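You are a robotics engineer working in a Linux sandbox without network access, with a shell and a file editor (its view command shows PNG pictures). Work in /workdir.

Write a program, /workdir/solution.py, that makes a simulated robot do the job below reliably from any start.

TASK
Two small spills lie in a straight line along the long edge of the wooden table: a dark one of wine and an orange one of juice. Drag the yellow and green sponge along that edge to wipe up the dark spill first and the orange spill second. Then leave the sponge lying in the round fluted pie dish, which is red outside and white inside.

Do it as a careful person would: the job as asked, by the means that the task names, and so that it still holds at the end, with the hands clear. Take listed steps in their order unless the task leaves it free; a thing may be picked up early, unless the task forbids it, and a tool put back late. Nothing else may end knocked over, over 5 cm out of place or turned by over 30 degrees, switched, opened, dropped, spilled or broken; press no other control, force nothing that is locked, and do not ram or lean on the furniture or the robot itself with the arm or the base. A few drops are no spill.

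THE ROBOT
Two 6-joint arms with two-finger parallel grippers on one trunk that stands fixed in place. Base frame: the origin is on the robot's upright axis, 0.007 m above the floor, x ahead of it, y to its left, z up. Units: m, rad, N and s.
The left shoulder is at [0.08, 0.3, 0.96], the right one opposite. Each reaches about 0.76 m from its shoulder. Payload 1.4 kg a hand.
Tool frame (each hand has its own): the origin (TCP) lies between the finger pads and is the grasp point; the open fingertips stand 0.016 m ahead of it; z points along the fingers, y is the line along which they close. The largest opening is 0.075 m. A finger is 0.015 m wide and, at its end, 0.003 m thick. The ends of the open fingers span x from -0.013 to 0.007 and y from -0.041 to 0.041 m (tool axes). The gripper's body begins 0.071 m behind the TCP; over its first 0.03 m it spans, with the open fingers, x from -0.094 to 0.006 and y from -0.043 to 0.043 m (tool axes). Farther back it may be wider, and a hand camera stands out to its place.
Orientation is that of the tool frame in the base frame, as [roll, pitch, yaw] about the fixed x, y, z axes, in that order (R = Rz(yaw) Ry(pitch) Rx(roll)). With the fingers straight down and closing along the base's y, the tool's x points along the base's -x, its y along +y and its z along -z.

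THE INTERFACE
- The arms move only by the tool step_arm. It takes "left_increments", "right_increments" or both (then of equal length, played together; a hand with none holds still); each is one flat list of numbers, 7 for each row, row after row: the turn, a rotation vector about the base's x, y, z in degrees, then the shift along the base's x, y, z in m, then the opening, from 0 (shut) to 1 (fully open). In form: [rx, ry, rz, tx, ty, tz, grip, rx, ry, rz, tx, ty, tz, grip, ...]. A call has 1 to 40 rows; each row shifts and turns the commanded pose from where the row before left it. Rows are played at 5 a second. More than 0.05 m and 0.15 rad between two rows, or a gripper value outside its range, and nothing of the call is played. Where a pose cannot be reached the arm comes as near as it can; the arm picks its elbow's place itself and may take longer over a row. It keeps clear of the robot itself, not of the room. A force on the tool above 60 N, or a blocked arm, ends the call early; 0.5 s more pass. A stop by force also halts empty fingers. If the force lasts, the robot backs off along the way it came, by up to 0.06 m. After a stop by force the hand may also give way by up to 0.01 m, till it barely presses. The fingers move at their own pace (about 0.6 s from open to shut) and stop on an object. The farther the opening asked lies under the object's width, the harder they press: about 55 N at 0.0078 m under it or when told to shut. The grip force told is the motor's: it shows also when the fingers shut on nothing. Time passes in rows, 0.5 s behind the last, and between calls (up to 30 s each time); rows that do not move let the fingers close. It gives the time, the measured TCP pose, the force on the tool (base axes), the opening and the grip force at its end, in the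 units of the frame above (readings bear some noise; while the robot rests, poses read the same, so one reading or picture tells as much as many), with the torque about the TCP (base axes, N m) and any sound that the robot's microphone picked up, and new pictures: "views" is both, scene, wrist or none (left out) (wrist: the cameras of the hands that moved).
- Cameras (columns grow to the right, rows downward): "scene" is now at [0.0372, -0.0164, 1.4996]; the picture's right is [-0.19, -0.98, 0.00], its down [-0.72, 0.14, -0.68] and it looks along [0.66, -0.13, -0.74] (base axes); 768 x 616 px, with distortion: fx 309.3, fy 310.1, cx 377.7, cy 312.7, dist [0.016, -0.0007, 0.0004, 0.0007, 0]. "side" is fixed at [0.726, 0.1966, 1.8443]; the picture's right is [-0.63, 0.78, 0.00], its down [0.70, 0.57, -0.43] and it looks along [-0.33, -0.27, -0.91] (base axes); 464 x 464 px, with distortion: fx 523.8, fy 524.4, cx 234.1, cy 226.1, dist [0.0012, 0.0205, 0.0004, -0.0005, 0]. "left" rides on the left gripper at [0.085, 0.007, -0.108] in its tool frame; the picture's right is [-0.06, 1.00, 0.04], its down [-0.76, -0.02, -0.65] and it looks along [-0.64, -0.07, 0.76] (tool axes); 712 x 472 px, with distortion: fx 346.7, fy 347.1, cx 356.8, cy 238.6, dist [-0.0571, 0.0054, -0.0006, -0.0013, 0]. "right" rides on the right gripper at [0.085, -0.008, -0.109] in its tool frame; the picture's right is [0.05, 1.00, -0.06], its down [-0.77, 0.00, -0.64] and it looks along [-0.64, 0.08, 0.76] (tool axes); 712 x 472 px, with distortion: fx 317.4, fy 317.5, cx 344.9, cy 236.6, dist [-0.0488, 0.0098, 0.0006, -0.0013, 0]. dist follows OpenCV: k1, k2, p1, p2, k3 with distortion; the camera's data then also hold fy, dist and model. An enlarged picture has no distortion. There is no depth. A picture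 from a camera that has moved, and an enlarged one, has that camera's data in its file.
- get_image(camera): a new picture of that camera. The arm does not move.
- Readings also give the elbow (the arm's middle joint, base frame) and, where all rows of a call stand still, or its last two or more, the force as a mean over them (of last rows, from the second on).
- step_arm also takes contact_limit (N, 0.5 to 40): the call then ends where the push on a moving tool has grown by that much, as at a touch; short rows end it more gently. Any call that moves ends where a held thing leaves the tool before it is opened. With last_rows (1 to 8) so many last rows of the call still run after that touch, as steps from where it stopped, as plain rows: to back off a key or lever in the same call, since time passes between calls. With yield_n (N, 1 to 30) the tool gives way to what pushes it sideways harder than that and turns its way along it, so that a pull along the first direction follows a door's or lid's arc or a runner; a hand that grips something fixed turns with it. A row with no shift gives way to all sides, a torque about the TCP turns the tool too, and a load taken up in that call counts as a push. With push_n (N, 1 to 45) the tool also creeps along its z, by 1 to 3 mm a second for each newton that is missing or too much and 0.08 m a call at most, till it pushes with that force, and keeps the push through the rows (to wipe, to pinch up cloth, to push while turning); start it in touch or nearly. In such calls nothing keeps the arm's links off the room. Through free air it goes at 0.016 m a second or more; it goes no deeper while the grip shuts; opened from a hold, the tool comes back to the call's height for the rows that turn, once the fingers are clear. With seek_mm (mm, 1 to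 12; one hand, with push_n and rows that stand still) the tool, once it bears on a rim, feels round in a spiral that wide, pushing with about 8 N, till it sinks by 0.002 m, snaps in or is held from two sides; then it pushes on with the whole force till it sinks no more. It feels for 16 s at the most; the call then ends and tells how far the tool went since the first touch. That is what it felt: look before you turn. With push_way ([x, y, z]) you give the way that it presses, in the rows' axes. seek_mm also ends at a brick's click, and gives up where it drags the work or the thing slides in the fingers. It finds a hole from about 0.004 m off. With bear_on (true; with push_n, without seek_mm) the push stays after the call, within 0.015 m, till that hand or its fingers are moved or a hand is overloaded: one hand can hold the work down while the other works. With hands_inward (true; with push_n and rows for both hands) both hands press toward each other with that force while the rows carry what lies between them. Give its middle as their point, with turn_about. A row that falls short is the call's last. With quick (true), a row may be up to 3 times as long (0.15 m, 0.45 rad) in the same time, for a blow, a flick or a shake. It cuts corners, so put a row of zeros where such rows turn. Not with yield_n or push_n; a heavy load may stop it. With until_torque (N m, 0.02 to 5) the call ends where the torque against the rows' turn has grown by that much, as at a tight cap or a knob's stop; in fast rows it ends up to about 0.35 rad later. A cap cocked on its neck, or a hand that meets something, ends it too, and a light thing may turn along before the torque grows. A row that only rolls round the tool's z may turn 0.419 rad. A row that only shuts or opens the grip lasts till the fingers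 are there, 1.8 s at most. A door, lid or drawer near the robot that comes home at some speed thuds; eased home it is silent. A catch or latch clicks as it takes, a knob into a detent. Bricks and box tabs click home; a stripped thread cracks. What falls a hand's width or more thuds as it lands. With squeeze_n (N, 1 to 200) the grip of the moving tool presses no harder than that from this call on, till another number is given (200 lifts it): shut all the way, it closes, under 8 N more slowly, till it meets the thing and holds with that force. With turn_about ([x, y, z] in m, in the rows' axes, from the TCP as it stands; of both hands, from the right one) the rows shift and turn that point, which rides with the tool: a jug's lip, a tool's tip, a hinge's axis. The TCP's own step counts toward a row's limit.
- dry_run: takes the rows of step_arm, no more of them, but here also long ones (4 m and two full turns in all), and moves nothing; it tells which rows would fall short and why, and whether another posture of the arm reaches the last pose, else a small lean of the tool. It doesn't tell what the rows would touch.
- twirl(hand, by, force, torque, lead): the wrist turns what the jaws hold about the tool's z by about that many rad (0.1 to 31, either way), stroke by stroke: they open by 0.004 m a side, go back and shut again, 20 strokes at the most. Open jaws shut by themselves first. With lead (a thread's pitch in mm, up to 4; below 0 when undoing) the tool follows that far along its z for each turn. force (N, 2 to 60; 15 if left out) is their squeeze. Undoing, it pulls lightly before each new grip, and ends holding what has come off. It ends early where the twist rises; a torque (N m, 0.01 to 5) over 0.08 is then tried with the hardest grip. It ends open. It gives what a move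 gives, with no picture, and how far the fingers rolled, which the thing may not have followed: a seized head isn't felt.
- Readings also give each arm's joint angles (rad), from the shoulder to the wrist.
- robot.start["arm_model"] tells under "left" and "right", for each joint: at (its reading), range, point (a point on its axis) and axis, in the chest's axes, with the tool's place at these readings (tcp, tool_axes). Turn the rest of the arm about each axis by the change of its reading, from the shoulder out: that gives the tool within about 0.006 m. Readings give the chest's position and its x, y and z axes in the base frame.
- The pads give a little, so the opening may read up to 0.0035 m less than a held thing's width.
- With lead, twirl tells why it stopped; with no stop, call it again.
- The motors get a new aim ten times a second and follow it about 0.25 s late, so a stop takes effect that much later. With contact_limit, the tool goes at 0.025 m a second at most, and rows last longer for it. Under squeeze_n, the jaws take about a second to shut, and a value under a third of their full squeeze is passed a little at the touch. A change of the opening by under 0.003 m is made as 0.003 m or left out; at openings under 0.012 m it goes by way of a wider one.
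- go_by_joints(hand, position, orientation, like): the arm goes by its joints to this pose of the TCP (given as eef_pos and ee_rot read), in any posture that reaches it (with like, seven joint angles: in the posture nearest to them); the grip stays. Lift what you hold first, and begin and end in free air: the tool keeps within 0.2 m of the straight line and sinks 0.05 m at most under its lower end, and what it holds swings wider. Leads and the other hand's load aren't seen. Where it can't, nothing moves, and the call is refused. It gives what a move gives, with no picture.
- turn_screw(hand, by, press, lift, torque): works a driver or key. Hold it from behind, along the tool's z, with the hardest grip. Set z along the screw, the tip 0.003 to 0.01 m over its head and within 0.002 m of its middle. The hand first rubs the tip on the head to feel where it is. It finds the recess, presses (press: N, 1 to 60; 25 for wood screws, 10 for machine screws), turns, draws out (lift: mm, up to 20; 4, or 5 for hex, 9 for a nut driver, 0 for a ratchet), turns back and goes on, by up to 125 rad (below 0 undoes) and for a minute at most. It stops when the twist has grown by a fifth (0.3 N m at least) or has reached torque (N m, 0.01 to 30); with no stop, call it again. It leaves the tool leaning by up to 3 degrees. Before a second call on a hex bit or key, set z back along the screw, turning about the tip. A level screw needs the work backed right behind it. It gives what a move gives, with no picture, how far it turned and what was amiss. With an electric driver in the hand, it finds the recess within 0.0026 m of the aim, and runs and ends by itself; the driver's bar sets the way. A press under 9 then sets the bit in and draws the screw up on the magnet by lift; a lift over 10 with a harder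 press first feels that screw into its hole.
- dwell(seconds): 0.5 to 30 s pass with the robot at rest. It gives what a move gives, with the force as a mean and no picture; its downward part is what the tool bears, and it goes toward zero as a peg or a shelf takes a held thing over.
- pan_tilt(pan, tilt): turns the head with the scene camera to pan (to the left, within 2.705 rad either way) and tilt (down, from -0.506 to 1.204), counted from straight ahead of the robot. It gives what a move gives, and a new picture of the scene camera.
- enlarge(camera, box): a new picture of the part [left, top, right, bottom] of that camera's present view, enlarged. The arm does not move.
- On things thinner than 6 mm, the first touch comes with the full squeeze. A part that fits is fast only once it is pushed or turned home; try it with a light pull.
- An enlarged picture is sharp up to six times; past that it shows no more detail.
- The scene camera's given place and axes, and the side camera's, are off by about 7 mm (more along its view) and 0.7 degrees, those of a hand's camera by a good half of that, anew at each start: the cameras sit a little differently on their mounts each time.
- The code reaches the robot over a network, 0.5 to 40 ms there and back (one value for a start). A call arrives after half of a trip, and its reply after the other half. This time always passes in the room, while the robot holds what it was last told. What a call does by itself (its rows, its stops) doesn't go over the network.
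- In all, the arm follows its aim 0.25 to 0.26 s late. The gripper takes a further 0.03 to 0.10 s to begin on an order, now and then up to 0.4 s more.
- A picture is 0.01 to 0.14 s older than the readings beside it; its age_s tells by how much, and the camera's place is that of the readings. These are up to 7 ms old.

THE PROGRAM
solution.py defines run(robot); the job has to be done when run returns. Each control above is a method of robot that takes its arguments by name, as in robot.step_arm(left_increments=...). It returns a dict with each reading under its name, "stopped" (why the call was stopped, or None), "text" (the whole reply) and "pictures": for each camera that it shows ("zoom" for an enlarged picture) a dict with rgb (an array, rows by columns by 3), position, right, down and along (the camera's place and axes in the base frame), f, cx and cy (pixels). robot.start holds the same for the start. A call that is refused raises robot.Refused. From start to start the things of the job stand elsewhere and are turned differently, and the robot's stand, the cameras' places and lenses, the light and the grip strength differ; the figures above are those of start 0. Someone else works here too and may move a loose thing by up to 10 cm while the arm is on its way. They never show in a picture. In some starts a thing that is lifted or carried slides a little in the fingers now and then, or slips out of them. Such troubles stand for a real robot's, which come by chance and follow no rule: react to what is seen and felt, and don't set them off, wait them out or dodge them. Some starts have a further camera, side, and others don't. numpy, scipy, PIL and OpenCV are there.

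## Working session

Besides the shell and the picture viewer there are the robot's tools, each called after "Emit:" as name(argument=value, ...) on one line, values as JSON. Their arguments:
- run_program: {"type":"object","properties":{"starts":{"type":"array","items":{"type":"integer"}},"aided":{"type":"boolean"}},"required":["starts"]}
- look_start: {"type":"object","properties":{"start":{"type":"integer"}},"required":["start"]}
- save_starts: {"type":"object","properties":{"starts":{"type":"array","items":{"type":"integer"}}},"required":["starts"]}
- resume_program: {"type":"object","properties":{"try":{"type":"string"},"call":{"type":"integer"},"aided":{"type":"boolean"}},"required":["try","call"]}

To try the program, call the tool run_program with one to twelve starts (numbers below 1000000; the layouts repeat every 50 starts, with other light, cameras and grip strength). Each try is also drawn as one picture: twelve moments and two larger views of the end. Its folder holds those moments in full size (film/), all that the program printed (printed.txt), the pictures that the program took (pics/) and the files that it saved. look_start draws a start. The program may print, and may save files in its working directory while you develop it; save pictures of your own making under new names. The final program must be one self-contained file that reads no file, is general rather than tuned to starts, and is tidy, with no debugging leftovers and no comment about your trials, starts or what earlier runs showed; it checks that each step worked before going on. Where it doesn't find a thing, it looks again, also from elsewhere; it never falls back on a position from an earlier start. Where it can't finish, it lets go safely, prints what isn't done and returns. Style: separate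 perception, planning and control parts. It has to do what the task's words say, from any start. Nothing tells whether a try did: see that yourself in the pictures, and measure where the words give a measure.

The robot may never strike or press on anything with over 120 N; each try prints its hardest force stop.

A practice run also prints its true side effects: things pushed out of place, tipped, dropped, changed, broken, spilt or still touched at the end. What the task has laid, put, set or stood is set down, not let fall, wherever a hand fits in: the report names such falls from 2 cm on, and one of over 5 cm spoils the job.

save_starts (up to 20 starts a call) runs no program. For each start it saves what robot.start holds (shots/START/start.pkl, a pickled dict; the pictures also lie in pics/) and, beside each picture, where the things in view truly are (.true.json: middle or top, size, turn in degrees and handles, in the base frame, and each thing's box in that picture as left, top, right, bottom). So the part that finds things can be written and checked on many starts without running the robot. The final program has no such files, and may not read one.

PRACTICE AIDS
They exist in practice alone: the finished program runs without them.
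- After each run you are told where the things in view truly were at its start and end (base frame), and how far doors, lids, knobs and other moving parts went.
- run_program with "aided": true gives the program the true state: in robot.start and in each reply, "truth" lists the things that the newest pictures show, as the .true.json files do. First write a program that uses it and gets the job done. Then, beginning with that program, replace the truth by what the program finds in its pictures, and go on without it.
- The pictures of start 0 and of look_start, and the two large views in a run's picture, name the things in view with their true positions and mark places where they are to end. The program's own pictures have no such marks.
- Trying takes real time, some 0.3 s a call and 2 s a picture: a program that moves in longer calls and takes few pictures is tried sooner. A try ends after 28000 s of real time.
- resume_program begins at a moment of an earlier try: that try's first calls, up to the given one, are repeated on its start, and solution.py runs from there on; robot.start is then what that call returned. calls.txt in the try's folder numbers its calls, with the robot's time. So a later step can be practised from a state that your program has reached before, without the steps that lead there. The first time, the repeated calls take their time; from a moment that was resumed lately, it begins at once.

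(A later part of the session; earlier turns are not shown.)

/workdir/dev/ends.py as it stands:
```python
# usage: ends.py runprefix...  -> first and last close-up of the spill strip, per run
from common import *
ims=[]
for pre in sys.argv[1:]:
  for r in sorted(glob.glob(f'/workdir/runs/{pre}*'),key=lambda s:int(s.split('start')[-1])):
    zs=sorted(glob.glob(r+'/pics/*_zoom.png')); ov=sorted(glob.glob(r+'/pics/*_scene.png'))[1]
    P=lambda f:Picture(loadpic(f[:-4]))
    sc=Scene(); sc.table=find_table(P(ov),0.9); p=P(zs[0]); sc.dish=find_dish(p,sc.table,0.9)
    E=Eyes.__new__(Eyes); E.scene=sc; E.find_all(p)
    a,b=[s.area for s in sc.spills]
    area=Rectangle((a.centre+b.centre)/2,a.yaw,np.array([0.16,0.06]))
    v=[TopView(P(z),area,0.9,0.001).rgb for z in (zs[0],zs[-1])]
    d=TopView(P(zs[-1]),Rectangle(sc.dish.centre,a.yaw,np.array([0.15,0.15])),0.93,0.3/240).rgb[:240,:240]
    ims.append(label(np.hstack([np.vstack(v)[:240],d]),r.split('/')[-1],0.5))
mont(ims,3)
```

Emit:
run_program(starts=[76646,77747,78848,79949,80030,81180,82231,83381,84418,85524,86606,87712])

```text
start 76646: the program ran to its end; ended at 123 s after 76 calls; force stops 0; side effects: none; picture: runs/057_start76646/film.png
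truly, at the start (base frame, m): sponge middle [0.628, -0.146, 0.918]; pie dish middle [0.703, 0.049, 0.925], turned 2.0 degrees; wine glass middle [0.559, 0.379, 0.954], turned 81.0 degrees; wine glass middle [0.671, -0.267, 0.954], turned 96.0 degrees
truly, at the end (base frame, m): sponge middle [0.673, 0.067, 0.925]; pie dish middle [0.703, 0.049, 0.925], turned 2.0 degrees; wine glass middle [0.559, 0.379, 0.954], turned 81.0 degrees
The wine is wiped up.
The juice is wiped up.
The sponge lies in the pie dish.

start 77747: the program ran to its end; ended at 177 s after 108 calls; force stops 0; side effects: none; picture: runs/057_start77747/film.png
truly, at the start (base frame, m): sponge middle [0.606, -0.099, 0.92]; pie dish middle [0.69, 0.154, 0.927], turned -15.0 degrees; wine glass middle [0.565, -0.222, 0.956], turned 96.0 degrees; wine glass middle [0.603, 0.342, 0.956], turned 44.0 degrees
truly, at the end (base frame, m): sponge middle [0.65, 0.163, 0.927]; pie dish middle [0.69, 0.154, 0.927], turned -15.0 degrees; wine glass middle [0.603, 0.342, 0.956], turned 44.0 degrees
Setback: the hand's camera does not show the sponge where it was.
The wine is wiped up.
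The juice is wiped up.
The sponge lies in the pie dish.

start 78848: the program ran to its end; ended at 125 s after 75 calls; force stops 0; side effects: none; picture: runs/057_start78848/film.png
truly, at the start (base frame, m): sponge middle [0.534, -0.241, 0.916]; pie dish middle [0.686, 0.12, 0.921], turned 91.0 degrees; wine glass middle [0.616, 0.36, 0.952], turned 67.0 degrees; wine glass middle [0.688, -0.315, 0.952], turned 72.0 degrees
truly, at the end (base frame, m): sponge middle [0.649, 0.128, 0.923]; pie dish middle [0.686, 0.12, 0.921], turned 91.0 degrees; wine glass middle [0.616, 0.36, 0.952], turned 67.0 degrees
The wine is wiped up.
The juice is wiped up.
The sponge lies in the pie dish.

start 79949: the program ran to its end; ended at 150 s after 90 calls; force stops 0; side effects: none; picture: runs/057_start79949/film.png
truly, at the start (base frame, m): sponge middle [0.608, 0.056, 0.907]; pie dish middle [0.63, 0.261, 0.914], turned -102.0 degrees; wine glass middle [0.482, 0.419, 0.943], turned 60.0 degrees; wine glass middle [0.68, -0.142, 0.943], turned 68.0 degrees
truly, at the end (base frame, m): sponge middle [0.592, 0.262, 0.914]; pie dish middle [0.63, 0.261, 0.914], turned -102.0 degrees; wine glass middle [0.482, 0.419, 0.943], turned 60.0 degrees
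The wine is wiped up.
The juice is wiped up.
The sponge lies in the pie dish.

start 80030: the program ran to its end; ended at 372 s after 230 calls; force stops 0; side effects: none; picture: runs/057_start80030/film.png
truly, at the start (base frame, m): sponge middle [0.427, 0.121, 0.91]; pie dish middle [0.505, -0.082, 0.916], turned 93.0 degrees; wine glass middle [0.471, 0.321, 0.946], turned -60.0 degrees; wine glass middle [0.64, -0.252, 0.946], turned -68.0 degrees
truly, at the end (base frame, m): sponge middle [0.481, -0.061, 0.917]; pie dish middle [0.505, -0.082, 0.916], turned 93.0 degrees; wine glass middle [0.471, 0.321, 0.946], turned -60.0 degrees
The wine is wiped up.
Setback: the hand has no room at the sponge.
The juice is wiped up.
The sponge lies in the pie dish.

start 81180: the program ran to its end; ended at 289 s after 191 calls; force stops 0; side effects: none; picture: runs/057_start81180/film.png
truly, at the start (base frame, m): sponge middle [0.427, 0.121, 0.91]; pie dish middle [0.505, -0.082, 0.916], turned 93.0 degrees; wine glass middle [0.471, 0.321, 0.946], turned -60.0 degrees; wine glass middle [0.64, -0.252, 0.946], turned -68.0 degrees
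truly, at the end (base frame, m): sponge middle [0.488, -0.071, 0.917]; pie dish middle [0.505, -0.082, 0.916], turned 93.0 degrees; wine glass middle [0.471, 0.321, 0.946], turned -60.0 degrees
The wine is wiped up.
The juice is wiped up.
The sponge lies in the pie dish.

start 82231: the program ran to its end; ended at 333 s after 215 calls; force stops 0; side effects: none; picture: runs/057_start82231/film.png
truly, at the start (base frame, m): sponge middle [0.384, 0.268, 0.916]; pie dish middle [0.506, -0.031, 0.923], turned -7.0 degrees; wine glass middle [0.44, 0.4, 0.952], turned -47.0 degrees; wine glass middle [0.687, -0.156, 0.952], turned -25.0 degrees
truly, at the end (base frame, m): sponge middle [0.501, -0.027, 0.923]; pie dish middle [0.506, -0.031, 0.923], turned -7.0 degrees; wine glass middle [0.44, 0.4, 0.952], turned -47.0 degrees
The wine is wiped up.
The juice is wiped up.
The sponge lies in the pie dish.

start 83381: the program ran to its end; ended at 249 s after 158 calls; force stops 0; side effects: none; picture: runs/057_start83381/film.png
truly, at the start (base frame, m): sponge middle [0.384, 0.268, 0.916]; pie dish middle [0.506, -0.031, 0.923], turned -7.0 degrees; wine glass middle [0.44, 0.4, 0.952], turned -47.0 degrees; wine glass middle [0.687, -0.156, 0.952], turned -25.0 degrees
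truly, at the end (base frame, m): sponge middle [0.477, -0.007, 0.923]; pie dish middle [0.506, -0.031, 0.923], turned -7.0 degrees; wine glass middle [0.44, 0.4, 0.952], turned -47.0 degrees
The wine is wiped up.
The juice is wiped up.
The sponge lies in the pie dish.

start 84418: the program ran to its end; ended at 288 s after 180 calls; force stops 0; side effects: none; picture: runs/057_start84418/film.png
truly, at the start (base frame, m): sponge middle [0.824, -0.159, 0.92]; pie dish middle [0.815, 0.118, 0.928], turned 83.0 degrees; wine glass middle [0.612, 0.353, 0.956], turned 141.0 degrees; wine glass middle [0.738, -0.257, 0.956], turned 136.0 degrees
truly, at the end (base frame, m): sponge middle [0.779, 0.139, 0.928]; pie dish middle [0.815, 0.118, 0.928], turned 83.0 degrees
Setback: the sponge lies at the limit of the arms' reach.
The wine is wiped up.
The juice is wiped up.
The sponge lies in the pie dish.

start 85524: the program ran to its end; ended at 205 s after 133 calls; force stops 0; side effects: none; picture: runs/057_start85524/film.png
truly, at the start (base frame, m): sponge middle [0.399, 0.057, 0.908]; pie dish middle [0.468, -0.215, 0.915], turned 89.0 degrees; wine glass middle [0.509, 0.204, 0.944], turned -90.0 degrees; wine glass middle [0.627, -0.379, 0.944], turned -83.0 degrees
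truly, at the end (base frame, m): sponge middle [0.468, -0.213, 0.915]; pie dish middle [0.468, -0.215, 0.915], turned 89.0 degrees; wine glass middle [0.509, 0.204, 0.944], turned -90.0 degrees
The wine is wiped up.
The juice is wiped up.
The sponge lies in the pie dish.

start 86606: the program ran to its end; ended at 123 s after 87 calls; force stops 0; side effects: none; picture: runs/057_start86606/film.png
truly, at the start (base frame, m): sponge middle [0.609, 0.137, 0.922]; pie dish middle [0.413, -0.187, 0.928], turned 77.0 degrees; wine glass middle [0.5, 0.186, 0.958], turned -72.0 degrees; wine glass middle [0.532, -0.351, 0.958], turned -100.0 degrees
truly, at the end (base frame, m): sponge middle [0.393, -0.2, 0.929]; pie dish middle [0.413, -0.187, 0.928], turned 77.0 degrees; wine glass middle [0.532, -0.351, 0.958], turned -100.0 degrees
The wine is wiped up.
The juice is wiped up.
The sponge lies in the pie dish.

start 87712: the program ran to its end; ended at 138 s after 87 calls; force stops 0; side effects: none; picture: runs/057_start87712/film.png
truly, at the start (base frame, m): sponge middle [0.359, 0.1, 0.921]; pie dish middle [0.421, -0.162, 0.927], turned -12.0 degrees; wine glass middle [0.517, 0.204, 0.957], turned -53.0 degrees; wine glass middle [0.561, -0.434, 0.957], turned -96.0 degrees
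truly, at the end (base frame, m): sponge middle [0.405, -0.169, 0.928]; pie dish middle [0.421, -0.162, 0.927], turned -12.0 degrees; wine glass middle [0.561, -0.434, 0.957], turned -96.0 degrees
The wine is wiped up.
The juice is wiped up.
The sponge lies in the pie dish.
```

```bash
cd /workdir && python dev/ends.py 056 && cp m.png m56.png && python dev/ends.py 057 && cp m.png m57.png; for d in runs/05[3-7]_*; do cmp -s $d/solution.py solution.py || echo DIFFERS $d; done; ls -d runs/05[3-7]_* | wc -l; cat src/*.py | cmp - solution.py && echo "same as src"; grep -nE "open\(|pickle|truth|dev only" solution.py; echo "--- setbacks"; grep -H -E "Setback|Not done" runs/05[3-7]_*/printed.txt; echo "--- layouts covered"; ls -d runs/05[3-7]_* | sed 's/.*start//' | awk '{print $1%50}' | sort -un | wc -l
```

```text
60
same as src
--- setbacks
runs/053_start20030/printed.txt:Setback: the hand has no room at the sponge.
runs/053_start24418/printed.txt:Setback: the sponge lies at the limit of the arms' reach.
runs/053_start27712/printed.txt:Setback: there is no way on with the sponge.
runs/053_start31113/printed.txt:Setback: the hand has no room at the sponge.
runs/054_start49915/printed.txt:Setback: the sponge lies at the limit of the arms' reach.
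runs/056_start70040/printed.txt:Setback: the hand has no room at the sponge.
runs/056_start71141/printed.txt:Setback: the hand has no room at the sponge.
runs/057_start77747/printed.txt:Setback: the hand's camera does not show the sponge where it was.
runs/057_start80030/printed.txt:Setback: the hand has no room at the sponge.
runs/057_start84418/printed.txt:Setback: the sponge lies at the limit of the arms' reach.
--- layouts covered
50
```

View /workdir/m56.png

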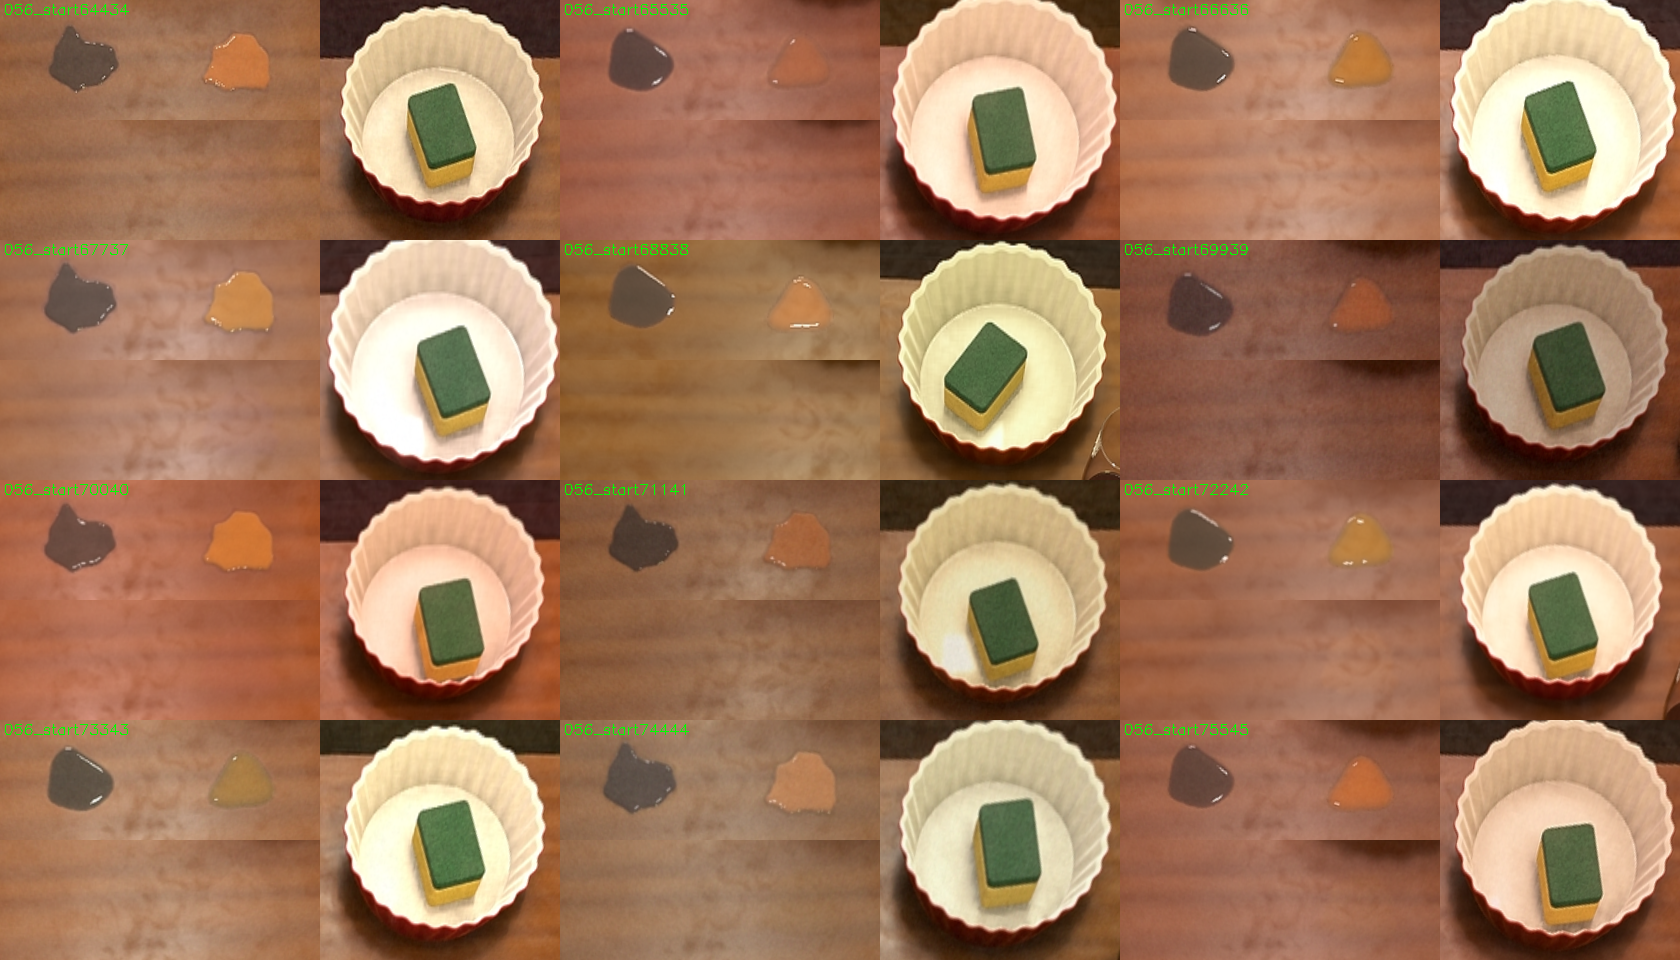

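View /workdir/m57.png

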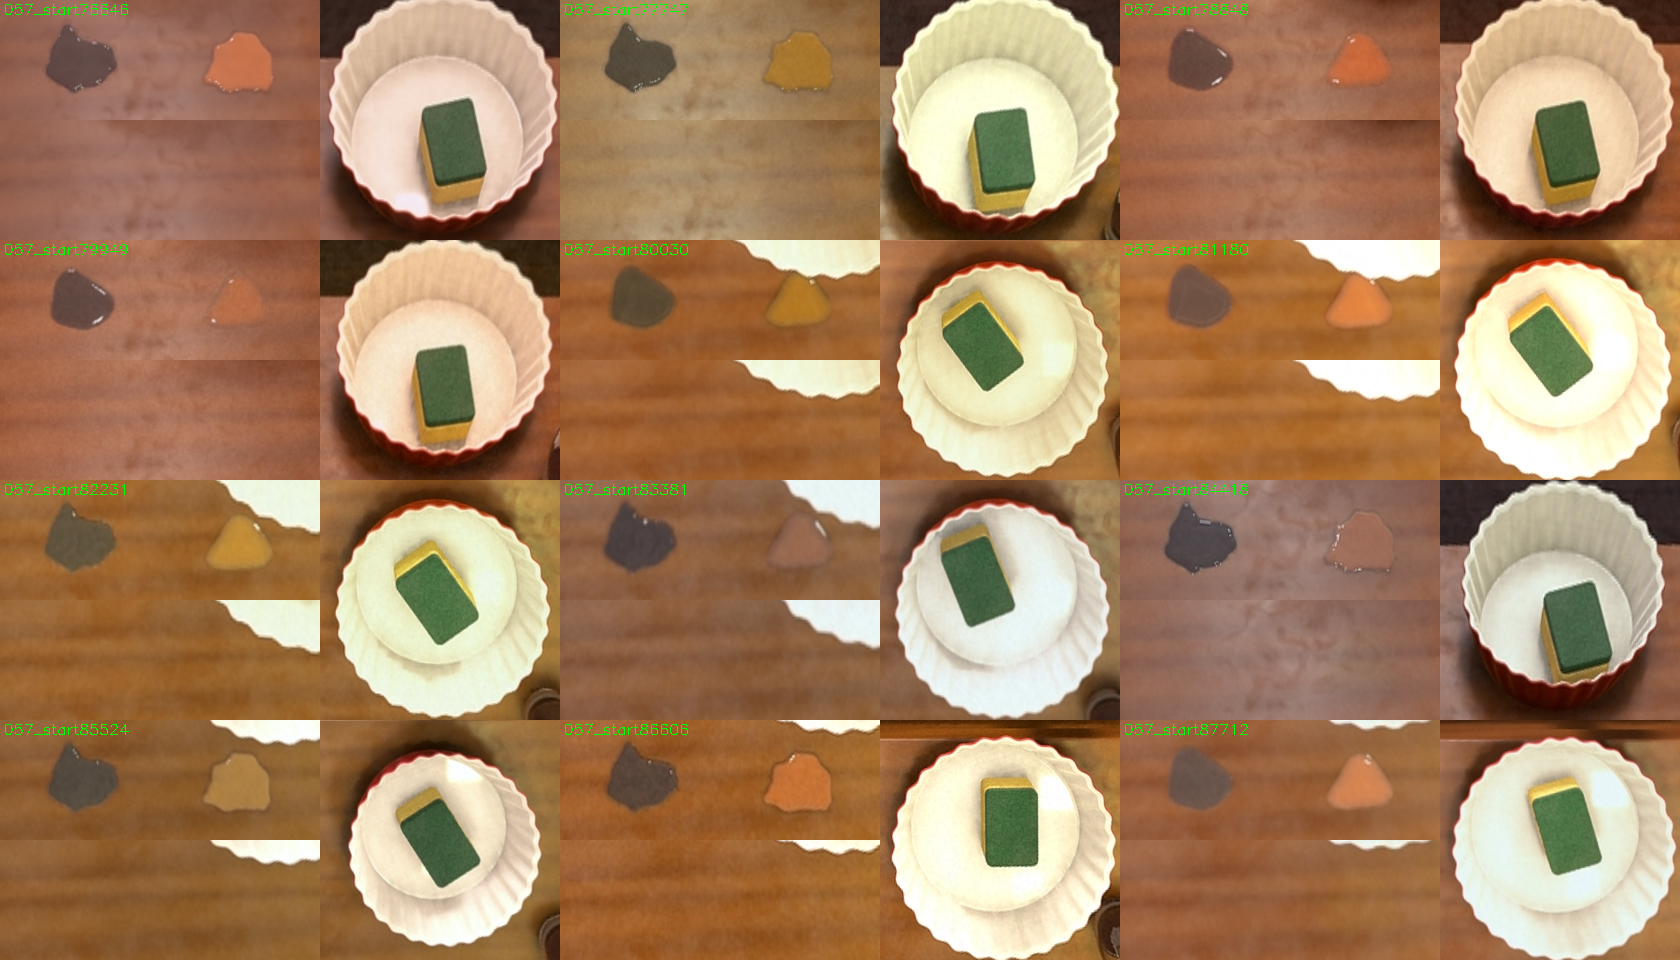

